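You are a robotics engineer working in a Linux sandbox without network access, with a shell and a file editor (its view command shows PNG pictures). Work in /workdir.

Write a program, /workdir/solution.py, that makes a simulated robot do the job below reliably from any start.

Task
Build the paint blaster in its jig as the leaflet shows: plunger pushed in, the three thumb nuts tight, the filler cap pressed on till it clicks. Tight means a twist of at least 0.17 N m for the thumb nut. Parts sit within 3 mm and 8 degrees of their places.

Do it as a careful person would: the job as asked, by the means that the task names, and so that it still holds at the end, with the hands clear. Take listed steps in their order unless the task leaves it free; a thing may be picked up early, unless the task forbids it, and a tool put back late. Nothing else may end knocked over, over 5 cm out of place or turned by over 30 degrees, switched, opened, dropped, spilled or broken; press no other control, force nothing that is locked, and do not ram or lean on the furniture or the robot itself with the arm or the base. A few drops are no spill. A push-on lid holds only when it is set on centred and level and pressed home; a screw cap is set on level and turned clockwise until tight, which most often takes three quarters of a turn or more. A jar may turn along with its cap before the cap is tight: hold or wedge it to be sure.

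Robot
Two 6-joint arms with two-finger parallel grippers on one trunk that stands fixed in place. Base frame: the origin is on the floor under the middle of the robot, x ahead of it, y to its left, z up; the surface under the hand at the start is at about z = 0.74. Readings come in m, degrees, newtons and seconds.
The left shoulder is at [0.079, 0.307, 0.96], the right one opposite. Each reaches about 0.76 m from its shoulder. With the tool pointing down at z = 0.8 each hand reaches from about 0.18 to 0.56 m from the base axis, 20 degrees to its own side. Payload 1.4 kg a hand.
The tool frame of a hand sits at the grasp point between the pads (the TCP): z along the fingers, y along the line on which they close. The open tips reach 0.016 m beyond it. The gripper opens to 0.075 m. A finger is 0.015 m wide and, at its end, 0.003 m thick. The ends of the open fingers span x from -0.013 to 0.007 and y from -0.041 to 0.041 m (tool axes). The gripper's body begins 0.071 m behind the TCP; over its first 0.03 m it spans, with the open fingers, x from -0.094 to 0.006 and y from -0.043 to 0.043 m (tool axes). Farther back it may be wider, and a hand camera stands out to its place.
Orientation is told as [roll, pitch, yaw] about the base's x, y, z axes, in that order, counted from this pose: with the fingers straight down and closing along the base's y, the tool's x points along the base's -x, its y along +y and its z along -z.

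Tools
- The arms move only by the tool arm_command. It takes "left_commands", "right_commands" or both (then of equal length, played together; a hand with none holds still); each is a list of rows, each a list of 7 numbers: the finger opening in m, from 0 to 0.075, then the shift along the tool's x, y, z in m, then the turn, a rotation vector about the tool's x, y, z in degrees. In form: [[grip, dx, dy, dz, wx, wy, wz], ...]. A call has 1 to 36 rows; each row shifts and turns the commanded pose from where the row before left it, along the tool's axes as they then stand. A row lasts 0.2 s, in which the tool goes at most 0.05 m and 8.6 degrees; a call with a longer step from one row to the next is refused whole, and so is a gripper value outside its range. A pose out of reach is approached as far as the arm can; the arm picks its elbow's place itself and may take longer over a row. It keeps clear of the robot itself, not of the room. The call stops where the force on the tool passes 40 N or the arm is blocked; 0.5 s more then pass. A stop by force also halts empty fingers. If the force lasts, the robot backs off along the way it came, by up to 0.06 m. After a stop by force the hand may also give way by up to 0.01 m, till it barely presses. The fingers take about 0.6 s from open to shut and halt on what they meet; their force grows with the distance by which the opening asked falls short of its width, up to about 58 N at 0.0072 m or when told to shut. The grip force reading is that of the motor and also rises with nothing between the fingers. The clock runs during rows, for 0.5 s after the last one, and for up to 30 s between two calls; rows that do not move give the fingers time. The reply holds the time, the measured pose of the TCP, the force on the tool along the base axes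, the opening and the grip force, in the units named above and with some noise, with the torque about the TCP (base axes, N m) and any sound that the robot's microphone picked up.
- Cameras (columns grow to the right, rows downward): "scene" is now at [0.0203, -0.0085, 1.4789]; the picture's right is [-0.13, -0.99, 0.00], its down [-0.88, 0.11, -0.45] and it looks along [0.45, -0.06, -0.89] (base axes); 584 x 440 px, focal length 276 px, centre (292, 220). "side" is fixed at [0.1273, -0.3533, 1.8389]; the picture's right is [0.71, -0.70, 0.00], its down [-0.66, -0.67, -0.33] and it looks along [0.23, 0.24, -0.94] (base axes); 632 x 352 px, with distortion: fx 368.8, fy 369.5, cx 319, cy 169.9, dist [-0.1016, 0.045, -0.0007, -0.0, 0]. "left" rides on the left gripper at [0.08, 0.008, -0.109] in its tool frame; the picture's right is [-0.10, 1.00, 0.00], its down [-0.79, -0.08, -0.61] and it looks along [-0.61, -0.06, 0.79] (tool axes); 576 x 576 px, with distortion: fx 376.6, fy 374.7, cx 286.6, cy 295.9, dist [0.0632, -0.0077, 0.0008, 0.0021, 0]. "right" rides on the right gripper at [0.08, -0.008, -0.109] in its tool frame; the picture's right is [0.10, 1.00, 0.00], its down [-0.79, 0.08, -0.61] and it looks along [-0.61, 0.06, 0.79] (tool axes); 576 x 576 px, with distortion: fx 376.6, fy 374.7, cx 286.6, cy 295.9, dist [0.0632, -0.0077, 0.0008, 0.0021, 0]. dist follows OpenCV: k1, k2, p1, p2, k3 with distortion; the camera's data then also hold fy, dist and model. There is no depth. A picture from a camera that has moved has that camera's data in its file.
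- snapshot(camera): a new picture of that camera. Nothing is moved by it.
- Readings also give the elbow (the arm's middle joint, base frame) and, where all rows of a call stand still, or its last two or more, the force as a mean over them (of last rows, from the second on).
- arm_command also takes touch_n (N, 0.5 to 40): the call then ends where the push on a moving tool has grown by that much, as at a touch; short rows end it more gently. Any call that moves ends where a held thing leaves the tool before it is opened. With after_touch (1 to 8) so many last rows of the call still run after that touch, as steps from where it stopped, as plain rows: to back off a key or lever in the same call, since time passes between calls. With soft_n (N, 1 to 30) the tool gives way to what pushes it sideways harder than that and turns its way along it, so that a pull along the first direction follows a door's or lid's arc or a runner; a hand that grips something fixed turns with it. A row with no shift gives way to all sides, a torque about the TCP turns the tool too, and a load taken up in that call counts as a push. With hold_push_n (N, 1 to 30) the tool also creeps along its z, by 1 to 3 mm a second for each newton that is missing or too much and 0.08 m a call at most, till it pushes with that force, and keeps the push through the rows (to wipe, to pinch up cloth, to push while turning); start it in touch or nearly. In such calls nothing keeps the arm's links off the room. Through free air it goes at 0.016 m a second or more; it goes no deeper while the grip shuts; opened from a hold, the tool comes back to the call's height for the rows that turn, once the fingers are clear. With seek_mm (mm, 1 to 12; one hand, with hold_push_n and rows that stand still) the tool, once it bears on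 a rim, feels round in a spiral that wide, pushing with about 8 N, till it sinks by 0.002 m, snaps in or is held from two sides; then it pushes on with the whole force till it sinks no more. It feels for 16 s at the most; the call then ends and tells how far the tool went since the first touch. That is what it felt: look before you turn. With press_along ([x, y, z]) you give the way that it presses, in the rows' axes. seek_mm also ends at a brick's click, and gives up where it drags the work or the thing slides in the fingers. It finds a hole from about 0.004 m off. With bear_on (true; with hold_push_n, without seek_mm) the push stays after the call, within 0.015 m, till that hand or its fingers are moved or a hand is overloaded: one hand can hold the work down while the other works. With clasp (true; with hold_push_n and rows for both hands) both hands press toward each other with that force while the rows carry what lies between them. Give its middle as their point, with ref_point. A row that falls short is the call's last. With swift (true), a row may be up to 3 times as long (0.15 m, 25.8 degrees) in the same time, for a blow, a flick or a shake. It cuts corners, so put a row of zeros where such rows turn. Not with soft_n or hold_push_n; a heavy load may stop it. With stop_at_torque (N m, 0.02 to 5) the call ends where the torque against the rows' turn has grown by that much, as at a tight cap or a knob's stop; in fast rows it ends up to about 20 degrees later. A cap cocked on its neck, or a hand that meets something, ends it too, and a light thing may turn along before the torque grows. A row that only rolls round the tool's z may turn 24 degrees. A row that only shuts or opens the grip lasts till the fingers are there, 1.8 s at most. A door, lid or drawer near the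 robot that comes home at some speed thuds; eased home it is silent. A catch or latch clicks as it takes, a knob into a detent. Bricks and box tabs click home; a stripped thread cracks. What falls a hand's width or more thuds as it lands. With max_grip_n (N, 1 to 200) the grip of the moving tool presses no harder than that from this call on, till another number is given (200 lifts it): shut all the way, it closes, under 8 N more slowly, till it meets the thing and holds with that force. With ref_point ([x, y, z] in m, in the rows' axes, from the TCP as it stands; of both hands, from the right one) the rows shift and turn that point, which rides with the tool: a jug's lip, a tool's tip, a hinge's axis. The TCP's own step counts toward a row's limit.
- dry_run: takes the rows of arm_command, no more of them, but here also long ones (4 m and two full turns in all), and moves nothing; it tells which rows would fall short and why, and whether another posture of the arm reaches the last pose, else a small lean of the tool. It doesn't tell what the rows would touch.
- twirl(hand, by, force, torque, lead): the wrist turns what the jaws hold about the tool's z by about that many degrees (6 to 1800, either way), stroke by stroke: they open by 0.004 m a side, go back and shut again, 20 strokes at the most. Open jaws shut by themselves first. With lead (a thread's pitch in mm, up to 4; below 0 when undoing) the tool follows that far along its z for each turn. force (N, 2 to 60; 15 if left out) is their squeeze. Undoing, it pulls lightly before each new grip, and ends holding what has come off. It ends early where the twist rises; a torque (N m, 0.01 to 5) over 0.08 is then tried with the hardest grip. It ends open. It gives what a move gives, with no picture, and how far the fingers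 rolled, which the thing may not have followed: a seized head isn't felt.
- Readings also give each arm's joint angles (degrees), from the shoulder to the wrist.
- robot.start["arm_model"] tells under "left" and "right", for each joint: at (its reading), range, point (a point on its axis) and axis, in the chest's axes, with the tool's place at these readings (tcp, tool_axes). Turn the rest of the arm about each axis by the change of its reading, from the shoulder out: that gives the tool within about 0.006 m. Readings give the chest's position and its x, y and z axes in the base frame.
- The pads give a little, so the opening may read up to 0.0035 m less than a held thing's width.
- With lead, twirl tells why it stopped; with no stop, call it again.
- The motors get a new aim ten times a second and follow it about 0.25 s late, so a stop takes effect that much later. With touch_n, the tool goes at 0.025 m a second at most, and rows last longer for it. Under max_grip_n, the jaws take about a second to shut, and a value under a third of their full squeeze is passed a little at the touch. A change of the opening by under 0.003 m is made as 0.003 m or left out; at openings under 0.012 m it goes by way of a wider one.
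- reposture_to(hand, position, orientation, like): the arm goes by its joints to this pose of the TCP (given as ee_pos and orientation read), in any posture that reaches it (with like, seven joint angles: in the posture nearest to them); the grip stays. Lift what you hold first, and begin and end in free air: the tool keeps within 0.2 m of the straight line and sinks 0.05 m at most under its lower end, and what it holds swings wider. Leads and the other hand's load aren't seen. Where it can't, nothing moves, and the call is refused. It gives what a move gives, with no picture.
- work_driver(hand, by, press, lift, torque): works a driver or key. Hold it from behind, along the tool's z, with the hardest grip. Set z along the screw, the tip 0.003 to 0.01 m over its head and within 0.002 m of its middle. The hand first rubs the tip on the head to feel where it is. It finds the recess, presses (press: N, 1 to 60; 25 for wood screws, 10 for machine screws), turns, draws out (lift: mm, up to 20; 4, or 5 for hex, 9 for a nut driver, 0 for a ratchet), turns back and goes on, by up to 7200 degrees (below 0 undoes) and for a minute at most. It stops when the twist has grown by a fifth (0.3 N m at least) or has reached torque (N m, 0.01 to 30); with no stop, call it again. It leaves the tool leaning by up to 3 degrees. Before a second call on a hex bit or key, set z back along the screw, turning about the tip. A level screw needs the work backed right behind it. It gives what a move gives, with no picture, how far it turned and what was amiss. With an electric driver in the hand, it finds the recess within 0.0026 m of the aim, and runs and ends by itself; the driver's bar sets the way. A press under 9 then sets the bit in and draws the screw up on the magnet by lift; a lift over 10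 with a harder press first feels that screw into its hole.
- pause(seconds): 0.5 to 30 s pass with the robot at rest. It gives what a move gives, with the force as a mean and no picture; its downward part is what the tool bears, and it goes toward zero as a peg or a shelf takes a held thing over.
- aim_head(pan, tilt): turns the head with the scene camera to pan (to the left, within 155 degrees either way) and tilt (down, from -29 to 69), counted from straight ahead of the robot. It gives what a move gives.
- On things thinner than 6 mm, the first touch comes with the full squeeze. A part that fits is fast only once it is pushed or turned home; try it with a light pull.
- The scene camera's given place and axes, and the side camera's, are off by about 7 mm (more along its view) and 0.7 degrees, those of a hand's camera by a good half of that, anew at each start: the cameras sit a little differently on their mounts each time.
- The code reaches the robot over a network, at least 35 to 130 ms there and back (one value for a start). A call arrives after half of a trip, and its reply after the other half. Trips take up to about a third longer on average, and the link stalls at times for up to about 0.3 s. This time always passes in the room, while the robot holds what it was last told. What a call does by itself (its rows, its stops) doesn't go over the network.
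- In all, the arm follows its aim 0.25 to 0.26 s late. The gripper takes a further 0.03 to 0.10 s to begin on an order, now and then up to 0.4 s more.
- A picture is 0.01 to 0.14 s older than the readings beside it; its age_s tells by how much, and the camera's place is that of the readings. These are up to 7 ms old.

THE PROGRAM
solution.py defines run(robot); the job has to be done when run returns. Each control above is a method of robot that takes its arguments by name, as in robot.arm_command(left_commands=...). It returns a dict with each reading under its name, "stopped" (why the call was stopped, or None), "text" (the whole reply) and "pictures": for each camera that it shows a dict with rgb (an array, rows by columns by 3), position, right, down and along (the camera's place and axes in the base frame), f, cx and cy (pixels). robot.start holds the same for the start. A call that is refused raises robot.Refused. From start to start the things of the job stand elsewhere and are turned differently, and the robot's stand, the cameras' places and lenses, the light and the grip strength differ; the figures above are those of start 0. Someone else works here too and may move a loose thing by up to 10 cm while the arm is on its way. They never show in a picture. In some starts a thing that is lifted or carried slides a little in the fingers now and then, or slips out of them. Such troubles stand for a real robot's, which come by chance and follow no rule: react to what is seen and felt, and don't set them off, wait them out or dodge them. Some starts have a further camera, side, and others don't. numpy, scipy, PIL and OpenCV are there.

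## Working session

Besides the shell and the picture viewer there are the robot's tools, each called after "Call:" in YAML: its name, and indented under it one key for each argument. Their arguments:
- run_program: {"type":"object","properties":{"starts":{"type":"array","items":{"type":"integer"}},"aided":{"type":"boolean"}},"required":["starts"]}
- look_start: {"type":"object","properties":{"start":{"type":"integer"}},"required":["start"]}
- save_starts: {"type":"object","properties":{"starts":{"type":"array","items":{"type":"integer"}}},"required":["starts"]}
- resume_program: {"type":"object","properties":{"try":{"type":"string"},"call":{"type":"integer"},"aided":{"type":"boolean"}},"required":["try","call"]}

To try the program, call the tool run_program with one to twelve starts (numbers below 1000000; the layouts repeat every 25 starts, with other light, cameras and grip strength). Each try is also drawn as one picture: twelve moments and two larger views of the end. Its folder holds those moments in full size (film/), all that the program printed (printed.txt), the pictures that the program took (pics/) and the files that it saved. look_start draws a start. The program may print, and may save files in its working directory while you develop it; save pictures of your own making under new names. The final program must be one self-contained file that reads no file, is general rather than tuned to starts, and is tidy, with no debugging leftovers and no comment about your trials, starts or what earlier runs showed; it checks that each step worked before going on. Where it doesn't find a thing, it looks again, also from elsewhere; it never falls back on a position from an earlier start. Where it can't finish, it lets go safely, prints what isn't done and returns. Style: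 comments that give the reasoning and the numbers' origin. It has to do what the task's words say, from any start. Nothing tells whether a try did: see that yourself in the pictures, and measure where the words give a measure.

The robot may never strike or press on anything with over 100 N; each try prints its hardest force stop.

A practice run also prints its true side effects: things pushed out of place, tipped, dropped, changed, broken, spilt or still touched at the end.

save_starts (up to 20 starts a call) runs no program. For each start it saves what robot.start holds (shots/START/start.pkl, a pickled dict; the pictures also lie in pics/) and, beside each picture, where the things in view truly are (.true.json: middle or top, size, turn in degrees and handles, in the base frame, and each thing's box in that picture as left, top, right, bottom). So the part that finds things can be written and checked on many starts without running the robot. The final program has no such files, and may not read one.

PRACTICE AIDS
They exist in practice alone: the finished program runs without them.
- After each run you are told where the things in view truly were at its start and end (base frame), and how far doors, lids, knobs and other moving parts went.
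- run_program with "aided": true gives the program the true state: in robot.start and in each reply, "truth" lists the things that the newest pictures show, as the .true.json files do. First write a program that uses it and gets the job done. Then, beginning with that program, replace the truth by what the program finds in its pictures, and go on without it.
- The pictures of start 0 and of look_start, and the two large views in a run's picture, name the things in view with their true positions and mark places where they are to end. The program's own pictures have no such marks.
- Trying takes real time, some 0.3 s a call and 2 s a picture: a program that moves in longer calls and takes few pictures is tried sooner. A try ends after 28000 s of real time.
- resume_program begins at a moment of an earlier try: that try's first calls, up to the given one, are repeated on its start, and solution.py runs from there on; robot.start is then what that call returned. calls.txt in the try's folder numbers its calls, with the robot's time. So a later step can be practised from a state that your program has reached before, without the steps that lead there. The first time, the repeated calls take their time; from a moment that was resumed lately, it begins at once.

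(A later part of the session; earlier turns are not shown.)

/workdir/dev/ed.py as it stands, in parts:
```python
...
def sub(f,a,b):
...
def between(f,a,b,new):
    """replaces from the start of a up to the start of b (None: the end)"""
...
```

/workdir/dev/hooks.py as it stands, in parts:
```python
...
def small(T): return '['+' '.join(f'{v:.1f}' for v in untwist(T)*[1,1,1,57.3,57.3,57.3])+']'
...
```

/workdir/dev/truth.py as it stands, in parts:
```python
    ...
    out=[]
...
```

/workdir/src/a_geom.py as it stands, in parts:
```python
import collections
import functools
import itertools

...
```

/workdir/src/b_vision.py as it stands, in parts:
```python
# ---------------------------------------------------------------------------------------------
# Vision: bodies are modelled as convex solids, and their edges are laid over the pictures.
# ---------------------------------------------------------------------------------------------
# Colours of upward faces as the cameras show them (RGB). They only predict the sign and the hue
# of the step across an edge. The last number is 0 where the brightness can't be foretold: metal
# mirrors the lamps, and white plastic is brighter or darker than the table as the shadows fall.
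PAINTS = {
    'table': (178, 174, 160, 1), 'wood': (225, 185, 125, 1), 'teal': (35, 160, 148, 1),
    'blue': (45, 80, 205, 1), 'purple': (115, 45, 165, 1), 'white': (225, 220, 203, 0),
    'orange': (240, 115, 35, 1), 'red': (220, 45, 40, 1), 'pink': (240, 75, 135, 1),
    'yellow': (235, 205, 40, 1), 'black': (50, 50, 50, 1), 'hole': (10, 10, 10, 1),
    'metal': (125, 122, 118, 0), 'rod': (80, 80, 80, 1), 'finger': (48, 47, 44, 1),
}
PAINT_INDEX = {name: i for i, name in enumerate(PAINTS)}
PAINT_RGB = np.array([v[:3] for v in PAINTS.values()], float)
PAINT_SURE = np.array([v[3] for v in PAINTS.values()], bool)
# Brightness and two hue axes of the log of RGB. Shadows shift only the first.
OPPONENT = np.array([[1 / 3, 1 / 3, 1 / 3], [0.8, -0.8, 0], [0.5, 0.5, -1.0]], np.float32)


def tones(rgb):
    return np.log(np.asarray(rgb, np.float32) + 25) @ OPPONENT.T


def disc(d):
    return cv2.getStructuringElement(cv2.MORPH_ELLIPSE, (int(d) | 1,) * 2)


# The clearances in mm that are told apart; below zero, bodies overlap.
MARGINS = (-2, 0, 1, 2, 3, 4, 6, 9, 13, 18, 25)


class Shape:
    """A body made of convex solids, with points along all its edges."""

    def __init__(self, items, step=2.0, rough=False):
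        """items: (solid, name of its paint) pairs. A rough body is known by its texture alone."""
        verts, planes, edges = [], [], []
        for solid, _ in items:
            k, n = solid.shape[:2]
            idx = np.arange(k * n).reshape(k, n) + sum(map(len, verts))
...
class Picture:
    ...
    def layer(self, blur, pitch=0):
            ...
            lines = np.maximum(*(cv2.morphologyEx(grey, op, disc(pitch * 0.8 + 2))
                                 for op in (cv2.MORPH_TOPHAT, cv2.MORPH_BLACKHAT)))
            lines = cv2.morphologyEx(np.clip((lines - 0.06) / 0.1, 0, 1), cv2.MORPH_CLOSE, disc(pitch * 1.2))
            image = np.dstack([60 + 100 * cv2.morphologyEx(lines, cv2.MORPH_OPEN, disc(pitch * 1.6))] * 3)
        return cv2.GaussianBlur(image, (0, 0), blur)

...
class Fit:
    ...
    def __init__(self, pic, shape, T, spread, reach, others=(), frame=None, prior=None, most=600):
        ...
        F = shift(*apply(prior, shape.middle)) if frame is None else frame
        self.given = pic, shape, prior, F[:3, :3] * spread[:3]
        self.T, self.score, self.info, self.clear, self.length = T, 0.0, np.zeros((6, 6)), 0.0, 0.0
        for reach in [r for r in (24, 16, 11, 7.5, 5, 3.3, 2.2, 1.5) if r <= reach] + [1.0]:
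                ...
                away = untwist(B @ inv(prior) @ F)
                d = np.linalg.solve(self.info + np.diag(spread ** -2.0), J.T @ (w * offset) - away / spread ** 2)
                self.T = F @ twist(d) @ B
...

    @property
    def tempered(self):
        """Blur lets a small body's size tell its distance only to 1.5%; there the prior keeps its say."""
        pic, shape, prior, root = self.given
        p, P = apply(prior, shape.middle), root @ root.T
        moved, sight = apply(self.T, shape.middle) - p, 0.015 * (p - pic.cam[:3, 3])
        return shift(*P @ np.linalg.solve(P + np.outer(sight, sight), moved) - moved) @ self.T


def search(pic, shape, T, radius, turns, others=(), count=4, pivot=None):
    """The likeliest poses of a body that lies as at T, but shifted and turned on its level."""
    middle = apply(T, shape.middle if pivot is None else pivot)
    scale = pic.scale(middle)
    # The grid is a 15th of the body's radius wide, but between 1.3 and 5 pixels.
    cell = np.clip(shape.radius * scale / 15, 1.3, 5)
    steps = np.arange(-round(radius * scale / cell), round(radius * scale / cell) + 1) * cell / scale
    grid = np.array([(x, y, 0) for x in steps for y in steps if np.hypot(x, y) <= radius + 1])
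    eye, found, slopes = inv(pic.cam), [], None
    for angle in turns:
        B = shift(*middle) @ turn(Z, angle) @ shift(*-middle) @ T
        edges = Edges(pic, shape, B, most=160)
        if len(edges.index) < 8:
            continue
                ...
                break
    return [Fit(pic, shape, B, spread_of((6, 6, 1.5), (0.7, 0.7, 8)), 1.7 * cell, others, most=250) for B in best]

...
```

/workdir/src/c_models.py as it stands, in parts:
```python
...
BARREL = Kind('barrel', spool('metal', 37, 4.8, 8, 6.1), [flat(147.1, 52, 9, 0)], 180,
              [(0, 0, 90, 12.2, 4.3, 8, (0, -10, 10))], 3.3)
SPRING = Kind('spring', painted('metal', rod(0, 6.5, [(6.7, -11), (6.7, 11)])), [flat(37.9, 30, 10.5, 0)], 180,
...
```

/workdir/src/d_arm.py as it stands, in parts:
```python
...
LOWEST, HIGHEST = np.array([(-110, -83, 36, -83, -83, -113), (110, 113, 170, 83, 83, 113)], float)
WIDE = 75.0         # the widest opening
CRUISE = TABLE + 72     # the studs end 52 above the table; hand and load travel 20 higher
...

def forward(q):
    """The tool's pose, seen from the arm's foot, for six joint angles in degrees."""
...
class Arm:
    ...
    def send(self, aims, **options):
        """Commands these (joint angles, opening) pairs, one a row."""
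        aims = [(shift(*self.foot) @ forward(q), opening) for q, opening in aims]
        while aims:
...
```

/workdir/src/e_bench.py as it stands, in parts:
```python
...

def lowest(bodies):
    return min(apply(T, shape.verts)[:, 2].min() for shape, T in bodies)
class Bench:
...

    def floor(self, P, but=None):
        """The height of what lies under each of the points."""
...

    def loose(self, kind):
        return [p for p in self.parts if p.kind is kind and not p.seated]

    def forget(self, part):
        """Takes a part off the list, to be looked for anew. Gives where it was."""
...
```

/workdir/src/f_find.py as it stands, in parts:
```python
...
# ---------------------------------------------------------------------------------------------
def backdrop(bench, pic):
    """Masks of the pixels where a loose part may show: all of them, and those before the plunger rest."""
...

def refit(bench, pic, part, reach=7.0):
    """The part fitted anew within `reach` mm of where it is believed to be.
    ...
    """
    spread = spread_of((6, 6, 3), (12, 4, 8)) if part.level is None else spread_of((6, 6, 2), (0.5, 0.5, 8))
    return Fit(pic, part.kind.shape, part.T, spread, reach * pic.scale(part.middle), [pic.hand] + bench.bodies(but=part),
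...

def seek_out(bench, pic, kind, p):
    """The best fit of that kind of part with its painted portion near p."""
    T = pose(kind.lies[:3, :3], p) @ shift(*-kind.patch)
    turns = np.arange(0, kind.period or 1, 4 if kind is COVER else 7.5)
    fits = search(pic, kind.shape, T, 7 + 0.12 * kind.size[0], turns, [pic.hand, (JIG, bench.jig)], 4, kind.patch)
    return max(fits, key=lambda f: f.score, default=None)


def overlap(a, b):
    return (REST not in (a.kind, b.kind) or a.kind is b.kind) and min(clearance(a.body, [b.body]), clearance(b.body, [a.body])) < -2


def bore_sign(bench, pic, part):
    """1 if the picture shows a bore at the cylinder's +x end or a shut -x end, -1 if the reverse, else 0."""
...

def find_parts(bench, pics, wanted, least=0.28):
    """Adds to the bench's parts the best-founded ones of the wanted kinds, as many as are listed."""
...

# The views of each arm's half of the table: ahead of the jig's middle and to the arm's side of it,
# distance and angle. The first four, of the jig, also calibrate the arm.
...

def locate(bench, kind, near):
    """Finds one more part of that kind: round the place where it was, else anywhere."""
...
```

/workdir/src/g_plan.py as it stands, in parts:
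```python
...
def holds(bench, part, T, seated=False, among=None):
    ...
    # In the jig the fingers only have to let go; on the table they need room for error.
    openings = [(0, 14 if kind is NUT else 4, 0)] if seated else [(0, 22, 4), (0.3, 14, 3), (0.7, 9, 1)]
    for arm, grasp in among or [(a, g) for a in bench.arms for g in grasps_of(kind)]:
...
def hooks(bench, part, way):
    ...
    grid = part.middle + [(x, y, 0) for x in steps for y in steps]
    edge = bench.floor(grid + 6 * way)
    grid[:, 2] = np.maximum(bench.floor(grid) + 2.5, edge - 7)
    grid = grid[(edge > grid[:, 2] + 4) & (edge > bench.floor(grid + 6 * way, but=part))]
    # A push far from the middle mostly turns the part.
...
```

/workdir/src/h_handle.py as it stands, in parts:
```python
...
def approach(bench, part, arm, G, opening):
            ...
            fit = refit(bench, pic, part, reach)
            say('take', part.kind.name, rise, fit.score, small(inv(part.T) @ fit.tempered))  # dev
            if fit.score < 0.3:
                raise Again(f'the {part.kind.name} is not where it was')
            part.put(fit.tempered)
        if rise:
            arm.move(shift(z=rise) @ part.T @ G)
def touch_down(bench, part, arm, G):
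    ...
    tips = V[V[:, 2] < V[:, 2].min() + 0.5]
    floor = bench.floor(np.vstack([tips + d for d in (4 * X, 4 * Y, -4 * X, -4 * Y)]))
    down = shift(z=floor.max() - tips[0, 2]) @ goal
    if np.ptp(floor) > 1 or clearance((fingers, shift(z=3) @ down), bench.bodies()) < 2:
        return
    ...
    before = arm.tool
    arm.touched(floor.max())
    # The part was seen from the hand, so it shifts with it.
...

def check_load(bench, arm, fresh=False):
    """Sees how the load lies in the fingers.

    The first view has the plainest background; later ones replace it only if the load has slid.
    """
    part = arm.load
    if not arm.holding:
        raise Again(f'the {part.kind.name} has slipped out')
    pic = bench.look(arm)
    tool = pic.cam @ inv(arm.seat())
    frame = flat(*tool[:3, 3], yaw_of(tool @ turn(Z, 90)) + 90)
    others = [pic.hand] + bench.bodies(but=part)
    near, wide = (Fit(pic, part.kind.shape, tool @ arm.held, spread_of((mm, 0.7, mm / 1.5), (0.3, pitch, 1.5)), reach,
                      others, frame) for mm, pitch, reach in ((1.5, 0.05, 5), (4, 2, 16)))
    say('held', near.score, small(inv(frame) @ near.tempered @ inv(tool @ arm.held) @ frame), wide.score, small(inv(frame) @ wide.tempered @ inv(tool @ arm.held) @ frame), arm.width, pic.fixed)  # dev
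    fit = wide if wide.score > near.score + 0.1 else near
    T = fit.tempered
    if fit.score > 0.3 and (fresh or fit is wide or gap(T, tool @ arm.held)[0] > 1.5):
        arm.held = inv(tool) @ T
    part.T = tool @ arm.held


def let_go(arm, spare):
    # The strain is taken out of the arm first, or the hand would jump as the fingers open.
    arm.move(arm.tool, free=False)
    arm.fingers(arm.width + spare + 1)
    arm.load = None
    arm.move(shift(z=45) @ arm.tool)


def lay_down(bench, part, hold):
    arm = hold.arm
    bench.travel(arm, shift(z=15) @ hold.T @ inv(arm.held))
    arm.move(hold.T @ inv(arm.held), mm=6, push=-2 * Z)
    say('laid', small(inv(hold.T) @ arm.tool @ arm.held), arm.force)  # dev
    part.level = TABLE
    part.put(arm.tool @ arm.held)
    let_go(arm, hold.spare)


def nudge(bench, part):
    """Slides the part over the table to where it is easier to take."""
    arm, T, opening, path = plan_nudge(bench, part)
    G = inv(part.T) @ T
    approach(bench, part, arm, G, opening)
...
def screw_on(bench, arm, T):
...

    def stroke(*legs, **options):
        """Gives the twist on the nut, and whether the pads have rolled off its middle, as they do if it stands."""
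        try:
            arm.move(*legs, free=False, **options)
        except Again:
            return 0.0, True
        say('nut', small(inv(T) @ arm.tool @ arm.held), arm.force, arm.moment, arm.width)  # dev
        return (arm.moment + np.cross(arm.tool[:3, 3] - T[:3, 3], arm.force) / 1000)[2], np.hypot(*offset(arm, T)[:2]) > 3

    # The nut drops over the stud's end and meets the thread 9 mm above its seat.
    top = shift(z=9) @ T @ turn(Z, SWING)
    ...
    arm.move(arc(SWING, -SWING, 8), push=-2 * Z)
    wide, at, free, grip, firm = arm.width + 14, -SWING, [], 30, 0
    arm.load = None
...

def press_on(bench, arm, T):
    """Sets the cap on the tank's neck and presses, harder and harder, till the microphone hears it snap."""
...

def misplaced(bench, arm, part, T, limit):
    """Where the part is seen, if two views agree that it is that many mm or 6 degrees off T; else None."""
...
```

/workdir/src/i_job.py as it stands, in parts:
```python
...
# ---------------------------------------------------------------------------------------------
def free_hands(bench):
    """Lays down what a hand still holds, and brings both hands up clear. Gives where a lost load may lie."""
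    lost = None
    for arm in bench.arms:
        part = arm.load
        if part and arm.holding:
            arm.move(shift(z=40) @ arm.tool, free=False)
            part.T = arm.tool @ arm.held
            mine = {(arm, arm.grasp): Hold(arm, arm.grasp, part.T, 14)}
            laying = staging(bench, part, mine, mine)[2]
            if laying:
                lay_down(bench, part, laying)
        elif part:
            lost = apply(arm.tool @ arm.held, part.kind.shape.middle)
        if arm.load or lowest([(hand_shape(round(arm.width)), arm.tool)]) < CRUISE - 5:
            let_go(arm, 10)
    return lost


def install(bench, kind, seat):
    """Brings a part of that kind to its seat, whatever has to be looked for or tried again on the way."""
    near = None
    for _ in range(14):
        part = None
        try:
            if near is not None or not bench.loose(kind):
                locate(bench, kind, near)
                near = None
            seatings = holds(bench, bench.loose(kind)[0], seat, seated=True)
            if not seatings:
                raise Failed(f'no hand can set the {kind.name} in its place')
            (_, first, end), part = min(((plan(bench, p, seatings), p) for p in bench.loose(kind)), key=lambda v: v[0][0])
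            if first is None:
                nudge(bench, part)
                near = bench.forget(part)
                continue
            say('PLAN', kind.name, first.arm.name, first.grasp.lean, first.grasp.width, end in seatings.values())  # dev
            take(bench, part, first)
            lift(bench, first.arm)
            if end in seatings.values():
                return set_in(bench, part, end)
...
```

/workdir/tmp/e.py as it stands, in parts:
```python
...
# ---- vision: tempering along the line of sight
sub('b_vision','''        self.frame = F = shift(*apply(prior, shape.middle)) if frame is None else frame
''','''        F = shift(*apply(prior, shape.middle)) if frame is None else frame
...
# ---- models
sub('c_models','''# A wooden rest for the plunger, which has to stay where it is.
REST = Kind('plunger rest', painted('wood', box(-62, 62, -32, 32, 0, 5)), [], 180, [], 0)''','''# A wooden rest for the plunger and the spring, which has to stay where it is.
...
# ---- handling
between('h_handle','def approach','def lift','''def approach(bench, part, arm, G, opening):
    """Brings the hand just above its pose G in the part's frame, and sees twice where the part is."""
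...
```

View /workdir/tmp/a.png

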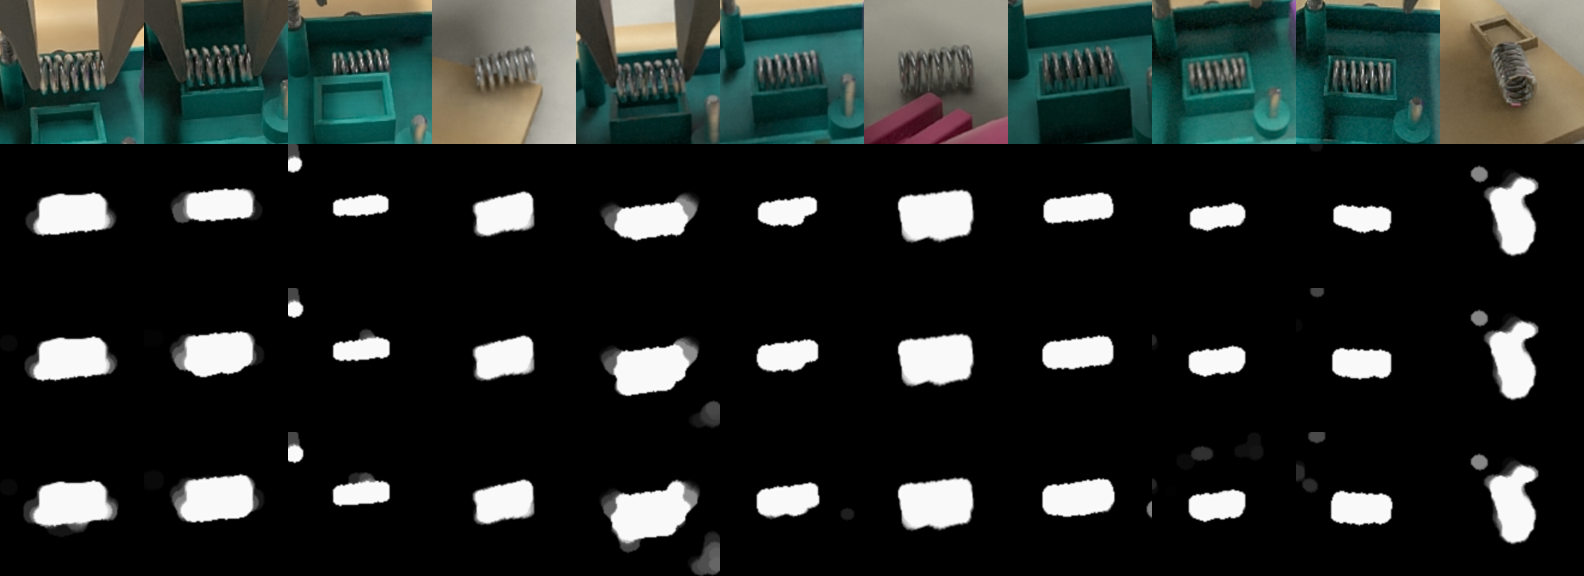

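```bash
cd /workdir/dev; ./R <<'E'
from ed import *
# ---------------- vision
sub('b_vision',"""                                 for op in (cv2.MORPH_TOPHAT, cv2.MORPH_BLACKHAT)))
""","""                                 for op in (cv2.MORPH_TOPHAT, cv2.MORPH_BLACKHAT)))
            # The shell's rims are as fine as the spring's coils, but teal.
            lines *= tones(cv2.GaussianBlur(image, (0, 0), 0.6))[..., 1] > -0.3
""")
sub('b_vision',"        self.given = pic, shape, prior, F[:3, :3] * spread[:3]\n",
 "        self.prior, self.frame, self.prior_info = prior, F, np.diag(spread ** -2.0)\n        self.sight = apply(inv(F), pic.cam[:3, 3]) - apply(inv(F) @ prior, shape.middle)\n")
sub('b_vision',"np.linalg.solve(self.info + np.diag(spread ** -2.0), J.T","np.linalg.solve(self.info + self.prior_info, J.T")
between('b_vision',"    @property\n    def tempered(self):","def search(",'''
def blend(fits, mm=0.0):
    """The pose on which fits with one prior agree, if each camera's place is known to that many mm.

    Blur lets a small body's size tell its distance only to 1.5%, so no fit has much say along its sight.
    """
    F, prior, info, pull = fits[0].frame, fits[0].prior, fits[0].prior_info, 0
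    for fit in fits:
        doubt = np.pad(0.015 ** 2 * np.outer(fit.sight, fit.sight) + mm ** 2 * np.eye(3), (0, 3))
        share = np.linalg.inv(np.eye(6) + fit.info @ doubt)
        info = info + share @ fit.info
        pull = pull + share @ (fit.info + fit.prior_info) @ untwist(inv(F) @ fit.T @ inv(prior) @ F)
    return F @ twist(np.linalg.solve(info, pull)) @ inv(F) @ prior


''')
sub('b_vision','''def search(pic, shape, T, radius, turns, others=(), count=4, pivot=None):
    """The likeliest poses of a body that lies as at T, but shifted and turned on its level."""''',
'''def search(pic, shape, T, radius, turns, others=(), count=4, pivot=None, level=True):
    """The likeliest poses of a body that lies as at T, but shifted, turned and, unless level, a little tilted."""''')
sub('b_vision',"    return [Fit(pic, shape, B, spread_of((6, 6, 1.5), (0.7, 0.7, 8)), 1.7 * cell, others, most=250) for B in best]",
"    spread = spread_of((6, 6, 1.5), (0.7, 0.7, 8)) if level else spread_of((6, 6, 4), 8)\n    return [Fit(pic, shape, B, spread, (1.7 if level else 3) * cell, others, most=250) for B in best]")
# ---------------- models
sub('c_models',"[(0, 0, 90, 12.2, 4.3, 8, (0, -10, 10))], 3.3)","[(0, 0, 90, 12.2, 5.4, 8.5, (0, -10, 10))], 3.3)")
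# ---------------- arm
sub('d_arm',"WIDE = 75.0 ","GRACE = np.array([4, 4, 10, 4, 4, 4])         # how far beyond these a joint is ever sent\nWIDE = 75.0 ")
sub('d_arm',"aims = [(shift(*self.foot) @ forward(q), opening) for q, opening in aims]","aims = [(shift(*self.foot) @ forward(np.clip(q, LOWEST - GRACE, HIGHEST + GRACE)), opening) for q, opening in aims]")
sub('d_arm','''def forward(q):''','''class Replan(Again):
    """The part is there, but doesn't lie as the plan had it."""


def forward(q):''')
# ---------------- bench
between('e_bench',"    def floor(self, P, but=None):","    def loose(self, kind):",'''    @property
    def stands(self):
        """What a loose part may have come to lie on."""
        return [(JIG, self.jig)] + [p.body for p in self.parts if p.seated or p.kind is REST]

    def on_rest(self, P):
        """Whether any of the points is over the plunger rest, or within 3 mm of it."""
        return any((np.abs(apply(inv(rest.T), P)[..., :2]) < REST.size[:2] / 2 + 3).all(-1).any()
                   for rest in self.loose(REST))

    def on_jig(self, kind, T):
        return np.mean(floor(apply(T, kind.shape.skin), [(JIG, self.jig)]) > TABLE + 1) > 0.1

    def level(self, kind, T):
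        """The level that a loose part at T lies on; None if it may be propped on some edge."""
        if self.on_jig(kind, T):
            return None
        if kind is REST or not self.on_rest(apply(T, kind.shape.skin)):
            return TABLE
        return TABLE + REST_TOP * self.on_rest(apply(T, kind.shape.middle)) if kind.shape.radius < 20 else None

''')
between('e_bench',"    def forget(self, part):","    @property\n    def furniture","")
sub('e_bench',"def lowest(bodies):",'''def floor(P, bodies):
    """The height of what lies under each of the points."""
    roofs = [shape.roof_at(apply(inv(T), P))[:, MARGINS.index(0)] + T[2, 3] for shape, T in bodies]
    return np.maximum(np.max(roofs, axis=0), TABLE)


def lowest(bodies):''')
sub('g_plan',"""    edge = bench.floor(grid + 6 * way)
    grid[:, 2] = np.maximum(bench.floor(grid) + 2.5, edge - 7)
    grid = grid[(edge > grid[:, 2] + 4) & (edge > bench.floor(grid + 6 * way, but=part))]""",
"""    edge = floor(grid + 6 * way, bench.bodies())
    grid[:, 2] = np.maximum(floor(grid, bench.bodies()) + 2.5, edge - 7)
    grid = grid[(edge > grid[:, 2] + 4) & (edge > floor(grid + 6 * way, bench.bodies(but=part)))]""")
sub('g_plan',"[(0, 22, 4), (0.3, 14, 3), (0.7, 9, 1)]","[(0, 22, 4), (0.3, 14, 3), (0.7, 9, 1), (2.5, 6, 0)]")
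# ---------------- find
between('f_find',"def backdrop(","def refit(",'''def backdrop(bench, pic, astray):
    """Gives a function that masks the pixels in which nothing is known but table, wood or teal, as named.

    The jig counts only when something has gone astray.
    """
    px = np.stack(np.meshgrid(*[np.arange(2, n, 4) for n in pic.size]), -1)
    P = pic.on_level(px, TABLE)
    place = apply(inv(bench.jig), P)[:, :2]
    # Beyond 600 mm a pixel is too coarse for the small parts.
    near = ((place > TOP[0] - 25) & (place < TOP[1])).all(1) & (np.linalg.norm(P - pic.cam[:3, 3], axis=1) < 600)
    known = bench.stands + [pic.hand, *bench.furniture] + [p.body for p in bench.parts if p.score > 0.55 and not p.seated]
    _, _, seen, who = cast([(shape, inv(pic.cam) @ T) for shape, T in known], pic.rays(px)[near])
    paint = np.full(len(P), -1)
    paint[near] = np.where((who != 0) | astray, seen, -1)
    paint = cv2.resize(paint.reshape(px.shape[:2]).astype(np.int16), pic.size.tolist(), interpolation=cv2.INTER_NEAREST)
    return lambda *names: cv2.erode(np.isin(paint, [PAINT_INDEX[n] for n in names]).astype(np.uint8), disc(9)) > 0


def suggestions(bench, pic, kinds, astray):
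    """(kind, where the middle of its painted portion may be) for each patch of a fitting hue and size."""
    before = backdrop(bench, pic, astray)
    table = before('table')
    if table.sum() < 2000:
        return
    # On the table, grey parts show by their sharp edges alone; shadows are softer than 3.5% a pixel.
    tone = tones(pic.layer(0.9))
    sharp = np.hypot(*np.gradient(tone[..., 0])) > 0.035
    gaudy = np.linalg.norm(tone[..., 1:] - np.median(tone[table][:, 1:], axis=0), axis=2) > 0.25
    grey = sharp & before('table', 'wood') & (cv2.dilate(gaudy.astype(np.uint8), disc(7)) == 0)
    grey = (grey | (before('wood', 'teal') & ~gaudy)).astype(np.uint8)
    grey = patches(cv2.morphologyEx(cv2.morphologyEx(grey, cv2.MORPH_CLOSE, disc(11)), cv2.MORPH_OPEN, disc(5)))
    for kind in kinds:
        for px in grey if kind.paint in ('white', 'metal', 'black') else patches(
                hued(pic, kind.paint, table) & before(*{'table', 'wood', 'teal'} - {kind.paint})):
            z = TABLE + REST_TOP + kind.patch[2]
            for _ in range(2):
                z = np.median(floor(pic.on_level(px, z), bench.stands)) + kind.patch[2]
            (x, y), sides, _ = cv2.minAreaRect(pic.on_level(px, z)[:, :2].astype(np.float32))
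            if 0.6 * kind.size[0] < max(sides) < 1.35 * np.linalg.norm(kind.size) + 14 and min(sides) > 0.4 * kind.size[1]:
                yield kind, np.array([x, y, z])


''')
sub('f_find',"spread_of((6, 6, 3), (12, 4, 8)) if part.level is None","spread_of((6, 6, 3), (12, 5, 8)) if part.level is None")
between('f_find',"def seek_out(","def overlap(",'''def seek_out(bench, pic, kind, p):
    """The best fit of that kind of part with its painted portion near p."""
    turns, fits = np.arange(0, kind.period or 1, 4 if kind is COVER else 7.5), []
    # Near the jig or the rest, it may also be propped up on them.
    around = p + kind.size[0] * 2 * np.array([(np.cos(a), np.sin(a), 0) for a in range(44)]) * np.linspace(0, 1, 44)[:, None]
    propped = floor(p[None], [(JIG, bench.jig)])[0] > TABLE + 1 or (kind is PLUNGER and bench.on_rest(around))
    for T, level in [(pose(kind.lies[:3, :3], p), True), (shift(*p + 2 * Z), False)][:1 + propped]:
        fits += search(pic, kind.shape, T @ shift(*-kind.patch), 7 + 0.12 * kind.size[0], turns, [pic.hand] + bench.stands,
                       4, kind.patch, level)
    return max(fits, key=lambda f: f.score, default=None)


''')
between('f_find',"def find_parts(","# The views of each arm's",'''def weigh(bench, pics, part):
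    """Gives the part a score from the five nearest views of it; they also tell its height and tilt, if need be."""
    views = [pic for pic in pics if pic.inside(pic.pixels(part.middle)) and 0.6 < pic.scale(part.middle) < 6]
    views = sorted(views, key=lambda pic: -pic.scale(part.middle))[:5]
    for reach in (9, 6, 5) if part.level is None else (5,):
        fits = [fit for fit in (refit(bench, pic, part, reach) for pic in views) if fit.clear > 0.7]
        if not fits:
            return
        if part.level is None:
            part.put(blend([fit for fit in fits if fit.score >= 0.7 * max(f.score for f in fits)], 1.5))
    # Near views count most. A little weight on zero favours what is seen more than once.
    weights = np.array([fit.length for fit in fits]) + 1
    part.score = weights @ [fit.score for fit in fits] / (weights.sum() + 0.1 * weights.max())
    # What was twice tried for in vain at one place is likely no part at all.
    vain = sum(d.kind is part.kind and np.linalg.norm(d.middle - part.middle) < 12 for d in bench.doubted)
    part.score *= 0.8 ** max(vain - 1, 0)


def find_parts(bench, pics, wanted, least=0.28, lost=None):
    """Adds to the bench's parts the best-founded ones of the wanted kinds. Gives the kinds that are still missing."""
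    tried, found = [], []
    hints = [(pic, *hint) for pic in pics for hint in suggestions(bench, pic, dict.fromkeys(wanted), bool(bench.doubted))]
    if lost:
        hints += [(pic, lost.kind, apply(lost.T, lost.kind.patch)) for pic in pics]
    for pic, kind, p in sorted(hints, key=lambda h: -h[0].scale(h[2])):
        known = any(f.kind.paint == kind.paint and f.score > 0.55 and f.kind.shape.depth_of(apply(inv(f.T), [p]))[0] > -6
                    for f in found + bench.parts)
        if known or sum(k is kind and np.linalg.norm(p - q) < 12 for k, q in tried) >= 3:
            continue
        tried.append((kind, p))
        fit = seek_out(bench, pic, kind, p)
        if fit and fit.score > 0.3 and fit.clear > 0.6:
            found.append(Part(kind, blend([fit]), bench.level(kind, fit.T)))
            weigh(bench, pics, found[-1])
    wanted = list(wanted)
    for part in sorted(found, key=lambda f: -f.merit):
        # Two things can't be in one place; the better-founded one stays.
        rivals = [p for p in bench.parts if overlap(part, p)]
        if part.score > least and part.kind in wanted and all(not p.seated and p.merit < part.merit for p in rivals):
            bench.parts = [p for p in bench.parts if p not in rivals] + [part]
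            wanted.remove(part.kind)
            if part.kind is CYLINDER:
                find_bore(bench, part, pics)
    bench.rivals = found  # dev
    say('FOUND', [(p.kind.name, p.middle.round().tolist(), round(p.score, 2), p in bench.parts) for p in found], 'MISSING', [k.name for k in wanted])  # dev
    return wanted


''')
sub('e_bench','''    @property
    def body(self):''','''    @property
    def merit(self):
        """A grey outline may also fit a piece of something else, as the barrel's does the plunger's rod."""
        return self.score - 0.12 * (self.kind.paint == 'metal')

    @property
    def body(self):''')
between('f_find',"def locate(",None,'''def locate(bench, kind, lost):
    """Finds one more part of that kind: round the place where the lost one was, if any, else anywhere."""
    if lost in bench.parts:
        bench.parts.remove(lost)
        bench.doubted.append(lost)
    if lost:
        pics, near = [], np.r_[lost.middle[:2], TABLE]
        for distance, angle in ((330, 0), (260, 60), (260, -60), (430, 20)):
            if pic := bench.visit(bench.nearest(near), near, distance, angle):
                pics.append(pic)
                if len(pics) > 1 and not find_parts(bench, pics, [kind], 0.42 if len(pics) < 4 else 0.34, lost):
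                    return
    for angle in (40, -40):
        if not survey(bench, [kind], angle):
            return
    raise Failed(f'the {kind.name} is nowhere to be seen')
''')
# ---------------- handle
sub('h_handle',"""            say('take', part.kind.name, rise, fit.score, small(inv(part.T) @ fit.tempered))  # dev
            if fit.score < 0.3:
                raise Again(f'the {part.kind.name} is not where it was')
            part.put(fit.tempered)
""","""            say('take', part.kind.name, rise, fit.score, small(inv(part.T) @ blend([fit])))  # dev
            if fit.score < 0.3:
                raise Again(f'the {part.kind.name} is not where it was')
            part.put(blend([fit]))
            if arm.slack(part.T @ G) < -2.5:
                raise Replan(f'the {part.kind.name} is beyond this grasp')
""")
sub('h_handle',"""    floor = bench.floor(np.vstack([tips + d for d in (4 * X, 4 * Y, -4 * X, -4 * Y)]))
    down = shift(z=floor.max() - tips[0, 2]) @ goal
    if np.ptp(floor) > 1 or""","""    under = floor(np.vstack([tips + d for d in (4 * X, 4 * Y, -4 * X, -4 * Y)]), bench.bodies())
    down = shift(z=under.max() - tips[0, 2]) @ goal
    if np.ptp(under) > 1 or""")
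sub('h_handle',"arm.touched(floor.max())","arm.touched(under.max())")
between('h_handle',"def check_load(","def lay_down(",'''def check_load(bench, arm, fresh=False):
    """Sees how the load lies in the fingers.

    The first view has the plainest background; later ones replace it only if the load has slid,
    and never for the spring, through which the background shows.
    """
    part = arm.load
    if not arm.holding:
        raise Again(f'the {part.kind.name} has slipped out')
    pic = bench.look(arm)
    tool = pic.cam @ inv(arm.seat())
    if fresh or not part.kind.shape.rough:
        frame = flat(*tool[:3, 3], yaw_of(tool @ turn(Z, 90)) + 90)
        others = [pic.hand] + bench.bodies(but=part)
        near, wide = (Fit(pic, part.kind.shape, tool @ arm.held, spread_of((mm, 0.7, mm / 1.5), (0.3, pitch, 1.5)),
                          reach, others, frame) for mm, pitch, reach in ((1.5, 0.05, 5), (4, 2, 16)))
        say('held', near.score, small(inv(frame) @ blend([near]) @ inv(tool @ arm.held) @ frame), wide.score, small(inv(frame) @ blend([wide]) @ inv(tool @ arm.held) @ frame), arm.width, pic.fixed)  # dev
        fit = wide if wide.score > near.score + 0.1 else near
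        T = blend([fit])
        if fit.score > 0.3 and (fresh or fit is wide or gap(T, tool @ arm.held)[0] > 1.5):
            arm.held = inv(tool) @ T
    part.T = tool @ arm.held


def let_go(arm, spare):
    # The strain is taken out of the arm first, or the hand would jump as the fingers open.
    arm.move(arm.tool, free=False)
    width = arm.width
    for _ in range(3):
        arm.fingers(width + spare + 1)
        if arm.width > min(width + 2.5, WIDE - 3):
            break
        # Tips that are stuck in a pocket would lift the shell by it. Shut, they come out with the part.
        say('STUCK', arm.width, width)  # dev
        arm.fingers(0)
        arm.move(shift(z=3) @ arm.tool, free=False)
    arm.load = None
    arm.move(shift(z=45) @ arm.tool)


''')
sub('h_handle',"""    arm, T, opening, path = plan_nudge(bench, part)
""","""    if bench.on_jig(part.kind, part.T):
        raise Failed(f'the {part.kind.name} lies on the jig where no hand can take it')
    arm, T, opening, path = plan_nudge(bench, part)
""")
between('h_handle',"    def stroke(*legs, **options):","    # The nut drops over",'''    def stroke(*legs, **options):
        """Gives the twist on the nut and how far the pads are off its middle; they roll off it if it stands."""
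        with contextlib.suppress(Again):
            arm.move(*legs, free=False, **options)
        say('nut', small(inv(T) @ arm.tool @ arm.held), arm.force, arm.moment + np.cross(arm.tool[:3, 3] - T[:3, 3], arm.force) / 1000, arm.width)  # dev
        return np.r_[(arm.moment + np.cross(arm.tool[:3, 3] - T[:3, 3], arm.force) / 1000)[2], offset(arm, T)[:2]]

''')
between('h_handle',"    wide, at, free, grip, firm =","def press_on(",'''    wide, at, free, firm = arm.width + 14, -SWING, [], 0
    arm.load = None
    # The 9 mm take some 19 strokes of 120 degrees. They are fast till the nut shows signs of standing.
    for _ in range(21):
        free.append(stroke(wide, arc(at, SWING), 0, arc(SWING, -SWING), degrees=24, swift=True, max_grip_n=30))
        more = free[-1] - np.median(free, axis=0)
        if len(free) > 14 and (more[0] > 0.14 or np.hypot(*more[1:]) > 4):
            break
    # The twist reads true to about 0.05 N m, so it has to read 0.21 three times. The pads slip
    # at about 0.01 N m for each N of grip, which keeps the thread safe.
    for grip in (36, 36, 38, 40, 42, 45, 48, 52, 56, 56):
        stroke(wide, arc(at, SWING), 0, degrees=24, swift=True, max_grip_n=grip)
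        for at in np.arange(SWING - 15, -SWING - 1, -15):
            more = stroke(arc(at + 15, at)) - np.median(free, axis=0)
            firm += more[0] > 0.21
            if firm == 3:
                say('TIGHT', len(free), grip)  # dev
                return let_go(arm, 14)
            if np.hypot(*more[1:]) > 7:
                break
    raise Failed('a thumb nut does not get tight')


''')
between('h_handle',"def misplaced(",None,'''# ---------------------------------------------------------------------------------------------
# Checking what has been fitted.
# ---------------------------------------------------------------------------------------------
def presence(bench, pic, part):
    """The share of the part's pixels whose hue is nearer to its own than to that of what lies behind it."""
    px = pic.pixels(apply(part.T, part.kind.shape.skin))
    px = px[pic.inside(px)][:2000]
    if not len(px):
        return 0.0
    bodies = [(shape, inv(pic.cam) @ T) for shape, T in [part.body, pic.hand] + bench.bodies(but=part)]
    here, gone = (tones(0.6 * PAINT_RGB[cast(some, pic.rays(px))[2]])[:, 1:] for some in (bodies, bodies[1:]))
    seen, change = tones(sample(pic.layer(0.6), px[None])[0])[:, 1:], here - gone
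    telling = np.linalg.norm(change, axis=1) > 0.3
    return (((seen - (here + gone) / 2) * change).sum(1)[telling] > 0).sum() / (telling.sum() + 1)


def misplaced(bench, arm, part, limit):
    """Where the seated part is seen, if its views agree that it is that many mm or 6 degrees off; else None."""
    kind, T, seen, shown = part.kind, part.T, [], 0.0
    middle = T @ shift(*kind.patch if kind is PLUNGER else kind.shape.middle)
    # The plunger's depth shows best from the side. It can only slide, and rolls onto a flat of its 12-sided rod.
    angles = np.array([0, 25]) - arm.bearing(middle[:3, 3]) if kind is PLUNGER else (None, 50, -50)
    spread = spread_of((4, 0.8, 0.5), (3, 0.5, 1)) if kind is PLUNGER else spread_of((3, 3, 0.3), (2, 2, 4))
    for angle in angles:
        pic = bench.look(arm) if angle is None else bench.visit(arm, middle[:3, 3], 200, angle)
        if not pic:
            continue
        fit = max((Fit(pic, kind.shape, middle @ turn(X, roll) @ inv(middle) @ T, spread, 11,
                       [pic.hand] + bench.bodies(but=part), middle)
                   for roll in ((0, 15, -15) if kind is PLUNGER else (0,))), key=lambda f: f.score)
        off = untwist(inv(middle) @ fit.T @ inv(T) @ middle)
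        say('RESULT', kind.name, fit.score, presence(bench, pic, part), off * (1, 1, 1, 57.3, 57.3, 57.3), pic.fixed)  # dev
        seen.append(np.r_[off[:2], np.degrees(off[5])] * (1, kind is not PLUNGER, kind.period > 0))
        shown = max(shown, presence(bench, pic, part))
        x, y, turned = np.mean(seen, axis=0)
        if shown > 0.35 and np.hypot(x, y) < limit and abs(turned) < 6:
            return None
    if shown <= 0.35 or np.hypot(x, y) > (15 if kind is PLUNGER else 6):
        raise Again(f'the {kind.name} is not in its place')
    return middle @ flat(x, y, 0, turned) @ inv(middle) @ T


FITTING = {PLUNGER: slide_in, NUT: screw_on, CAP: press_on}


def set_right(bench, arm, part, limit):
    """Takes a seated part again and fits it anew, twice at the most, while it is seen out of place."""
    kind, T = part.kind, part.T
    for more in (0.4, 0.8, None):
        seen = misplaced(bench, arm, part, limit)
        if seen is None or more is None:
            return seen is None
        say('REDO', kind.name)  # dev
        hold = min(holds(bench, part, T, seated=True).values(), key=lambda h: h.cost + h.grasp.cost, default=None)
        if hold is None:
            return False
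        arm, limit, part.T = hold.arm, limit + more, seen
        take(bench, part, Hold(arm, hold.grasp, seen @ inv(T) @ hold.T, 9))
        if kind is PLUNGER:
            slide(arm, T)
            let_go(arm, 10)
        else:
            lift(bench, arm)
            drop_in(bench, arm, hold.T)
        part.T, part.seated = T, True


def set_in(bench, part, hold):
    """Fits the part that the hand holds, and checks it. Nut and cap have told by feel and sound."""
    FITTING.get(part.kind, drop_in)(bench, hold.arm, hold.T)
    part.T, part.seated, part.level = hold.T, True, None
    # The spring's outline is vague by 3 mm; the plunger needs a margin, as it creeps while the nuts are turned.
    limit = {PLUNGER: 1.4, SPRING: 4.5}.get(part.kind, 2.6)
    if part.kind not in (NUT, CAP) and not set_right(bench, hold.arm, part, limit):
        print(f'The {part.kind.name} may not sit quite right.')
''')
sub('a_geom',"import functools\n","import contextlib\nimport functools\n")
between('i_job',"def free_hands(",None,'''def free_hands(bench):
    """Lays down what a hand still holds, and brings both hands up clear."""
    for arm in bench.arms:
        if part := arm.load:
            part.T = arm.tool @ arm.held
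        if arm.holding:
            arm.move(shift(z=40) @ arm.tool, free=False)
            part.T = arm.tool @ arm.held
            mine = {(arm, arm.grasp): Hold(arm, arm.grasp, part.T, 14)}
            if laying := staging(bench, part, mine, mine)[2]:
                lay_down(bench, part, laying)
        elif part:
            # What has slipped out lies somewhere below.
            part.T = shift(z=floor(part.middle[None], bench.stands)[0] - lowest([part.body])) @ part.T
        if arm.load or lowest([(hand_shape(round(arm.width)), arm.tool)]) < CRUISE - 5:
            let_go(arm, 10)


def install(bench, kind, seat):
    """Brings a part of that kind to its seat, whatever has to be looked for or tried again on the way."""
    doubtful, trouble = None, False
    for _ in range(14):
        try:
            if trouble:
                free_hands(bench)
            if doubtful or not bench.loose(kind):
                locate(bench, kind, doubtful)
            doubtful, trouble = None, False
            seatings = holds(bench, bench.loose(kind)[0], seat, seated=True)
            if not seatings:
                raise Failed(f'no hand can set the {kind.name} in its place')
            (_, first, end), part = min(((plan(bench, p, seatings), p) for p in bench.loose(kind)), key=lambda v: v[0][0])
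            doubtful = part
            if first is None:
                nudge(bench, part)
                continue
            say('PLAN', kind.name, first.arm.name, first.grasp.lean, first.grasp.width, end in seatings.values())  # dev
            take(bench, part, first)
            lift(bench, first.arm)
            if end in seatings.values():
                return set_in(bench, part, end)
            lay_down(bench, part, end)
            doubtful = None
        except Again as why:
            print(f'{kind.name}: {why}; trying again')
            say('AGAIN', kind.name, why)  # dev
            doubtful, trouble = None if isinstance(why, Replan) else doubtful, True
    raise Failed(f'the {kind.name} could not be fitted')


def run(robot):
    bench = Bench(robot)
    steps = [(kind, kind.seats[ORDER[:i].count(kind)]) for i, kind in enumerate(ORDER)]
    done = False
    try:
        for arm in bench.arms:
            bench.park(arm)
        bench.find_jig()
        survey(bench, ORDER)
        while steps:
            keep_state(bench, 14 - len(steps))  # dev
            install(bench, steps[0][0], bench.jig @ steps[0][1])
            steps.pop(0)
        # The plunger is the one part that the cover doesn't hold.
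        plunger = next(p for p in bench.parts if p.kind is PLUNGER and p.seated)
        done = set_right(bench, bench.nearest(plunger.middle), plunger, 2.8)
    except (Again, Failed, robot.Refused) as why:
        print(f'Stopped: {why}')
    try:
        free_hands(bench)
        for arm in bench.arms:
            bench.park(arm)
    except (Again, robot.Refused) as why:
        print(f'The hands could not be drawn back: {why}')
    if steps:
        print('Not fitted: ' + ', '.join(kind.name for kind, _ in steps))
    else:
        print('The blaster is built.' if done else 'All parts are fitted, but the plunger is not seen in its place.')
''')
E
grep -n "tempered\|bench.floor\|\.forget" ../src/*.py *.py; cat replay.py
```

```text
"""replay.py run...: the survey of a logged run through the present code (cached up to the pictures)"""
from t4 import *
from truth import start
import os
class Done(Exception): pass
class Replay:
    Refused=ZeroDivisionError
    def __init__(s,run):
        s.run=run; s.L=[l for l in runlog(run) if l[0]=='call']; s.n=0
        st=[l for l in runlog(run) if l[2]=='start']
        s.start=dict(st[0][3]) if st else dict(start(int(run.split('start')[1])%25))
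        s.fs=sorted(glob.glob(f'/workdir/runs/{run}/pics/*.png'),key=lambda f:int(f.split('/')[-1].split('_')[0]))
        s.start['pictures']={f.split('_')[-1][:-4]:s.load(f) for f in s.fs if f.split('/')[-1].startswith('000')}
        s.fs=s.fs[len(s.fs)-sum(l[2]=='snapshot' for l in s.L):]
    def load(s,f): return dict(json.load(open(f.replace('.png','.json'))),rgb=cv2.imread(f)[:,:,::-1].copy())
    def __getattr__(s,name):
        def g(**k):
            nxt=[i for i in range(s.n,len(s.L)) if s.L[i][2]=='snapshot'][0]
            if name!='snapshot': return dict(s.L[nxt-1][4])
            l=s.L[nxt]; s.n=nxt+1; r=dict(l[4])
            if k.get('camera')!=l[3].get('camera'): raise Done(f'{l[1]} {l[2]} {name}')
            if name=='snapshot': r['pictures']={k['camera']:dict(s.load(s.fs.pop(0)),call=l[1])}
            return r
        return g
def logged_survey(run):
    """bench and pictures as the run had them, from its notes"""
    L=runlog(run); r=Replay(run); b=Bench(r); st=[l for l in L if l[2]=='state']
    end=[l[1] for l in L if l[2]=='say' and l[3].startswith(('FOUND','BORE','bore'))][0]
    b.jig=st[0][4]['jig']; b.leaflet=LEAFLET,st[0][4]['leaf']; pics=[]
    for l in L:
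        if l[0]=='call' and l[1]<=end and l[2]=='snapshot' and l[3]['camera']!='scene':
            f=[x for x in L if x[2]=='fit' and x[3]==l[1]]
            a=st[0][4]['arms'][l[3]['camera']=='right']
            p=runpic(run,l[1],f[-1][5]); p.call=l[1]
            p.hand=hand_shape(75,'fingers roots body'),p.cam@inv(a['told_seat']@twist(a['errors'][SEAT])); pics.append(p)
    t={}
    for l in L:
        if l[0]=='call' and l[1]<=end:
            for x in l[4].get('truth') or []: t[x['name'],str(x['centre'])]=x
    t=list(t.values())
    if not t:
        from truth import truth; t=truth(int(run.split('start')[1])%25)
    S=[x for x in t if 'shell' in x['name']][0]['centre']
    M=b.jig@inv(flat(S[0]*1000,S[1]*1000,748,-90)@shift(-103.5,5,0))
    return b,pics[:18],[(x['name'],apply(M,np.array(x['centre'])*1000),x['yaw']+yaw_of(M),x['tilt']) for x in t]
if __name__=='__main__':
  import lib
  lib.find_bore=lambda *a:None
  for run in sys.argv[1:]:
    run=RUN(run); b,pics,t=survey_of(run) if run.startswith('013') else logged_survey(run); t0=time.time()
    find_parts(b,pics,[REST],0.45); miss=find_parts(b,pics,ORDER)
    print(run,round(time.time()-t0),'s',len(b.rivals),'MISS',[k.name for k in miss],report(b,t),[(p.kind.name,p.level) for p in b.parts if p.level!=TABLE],flush=True)
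```

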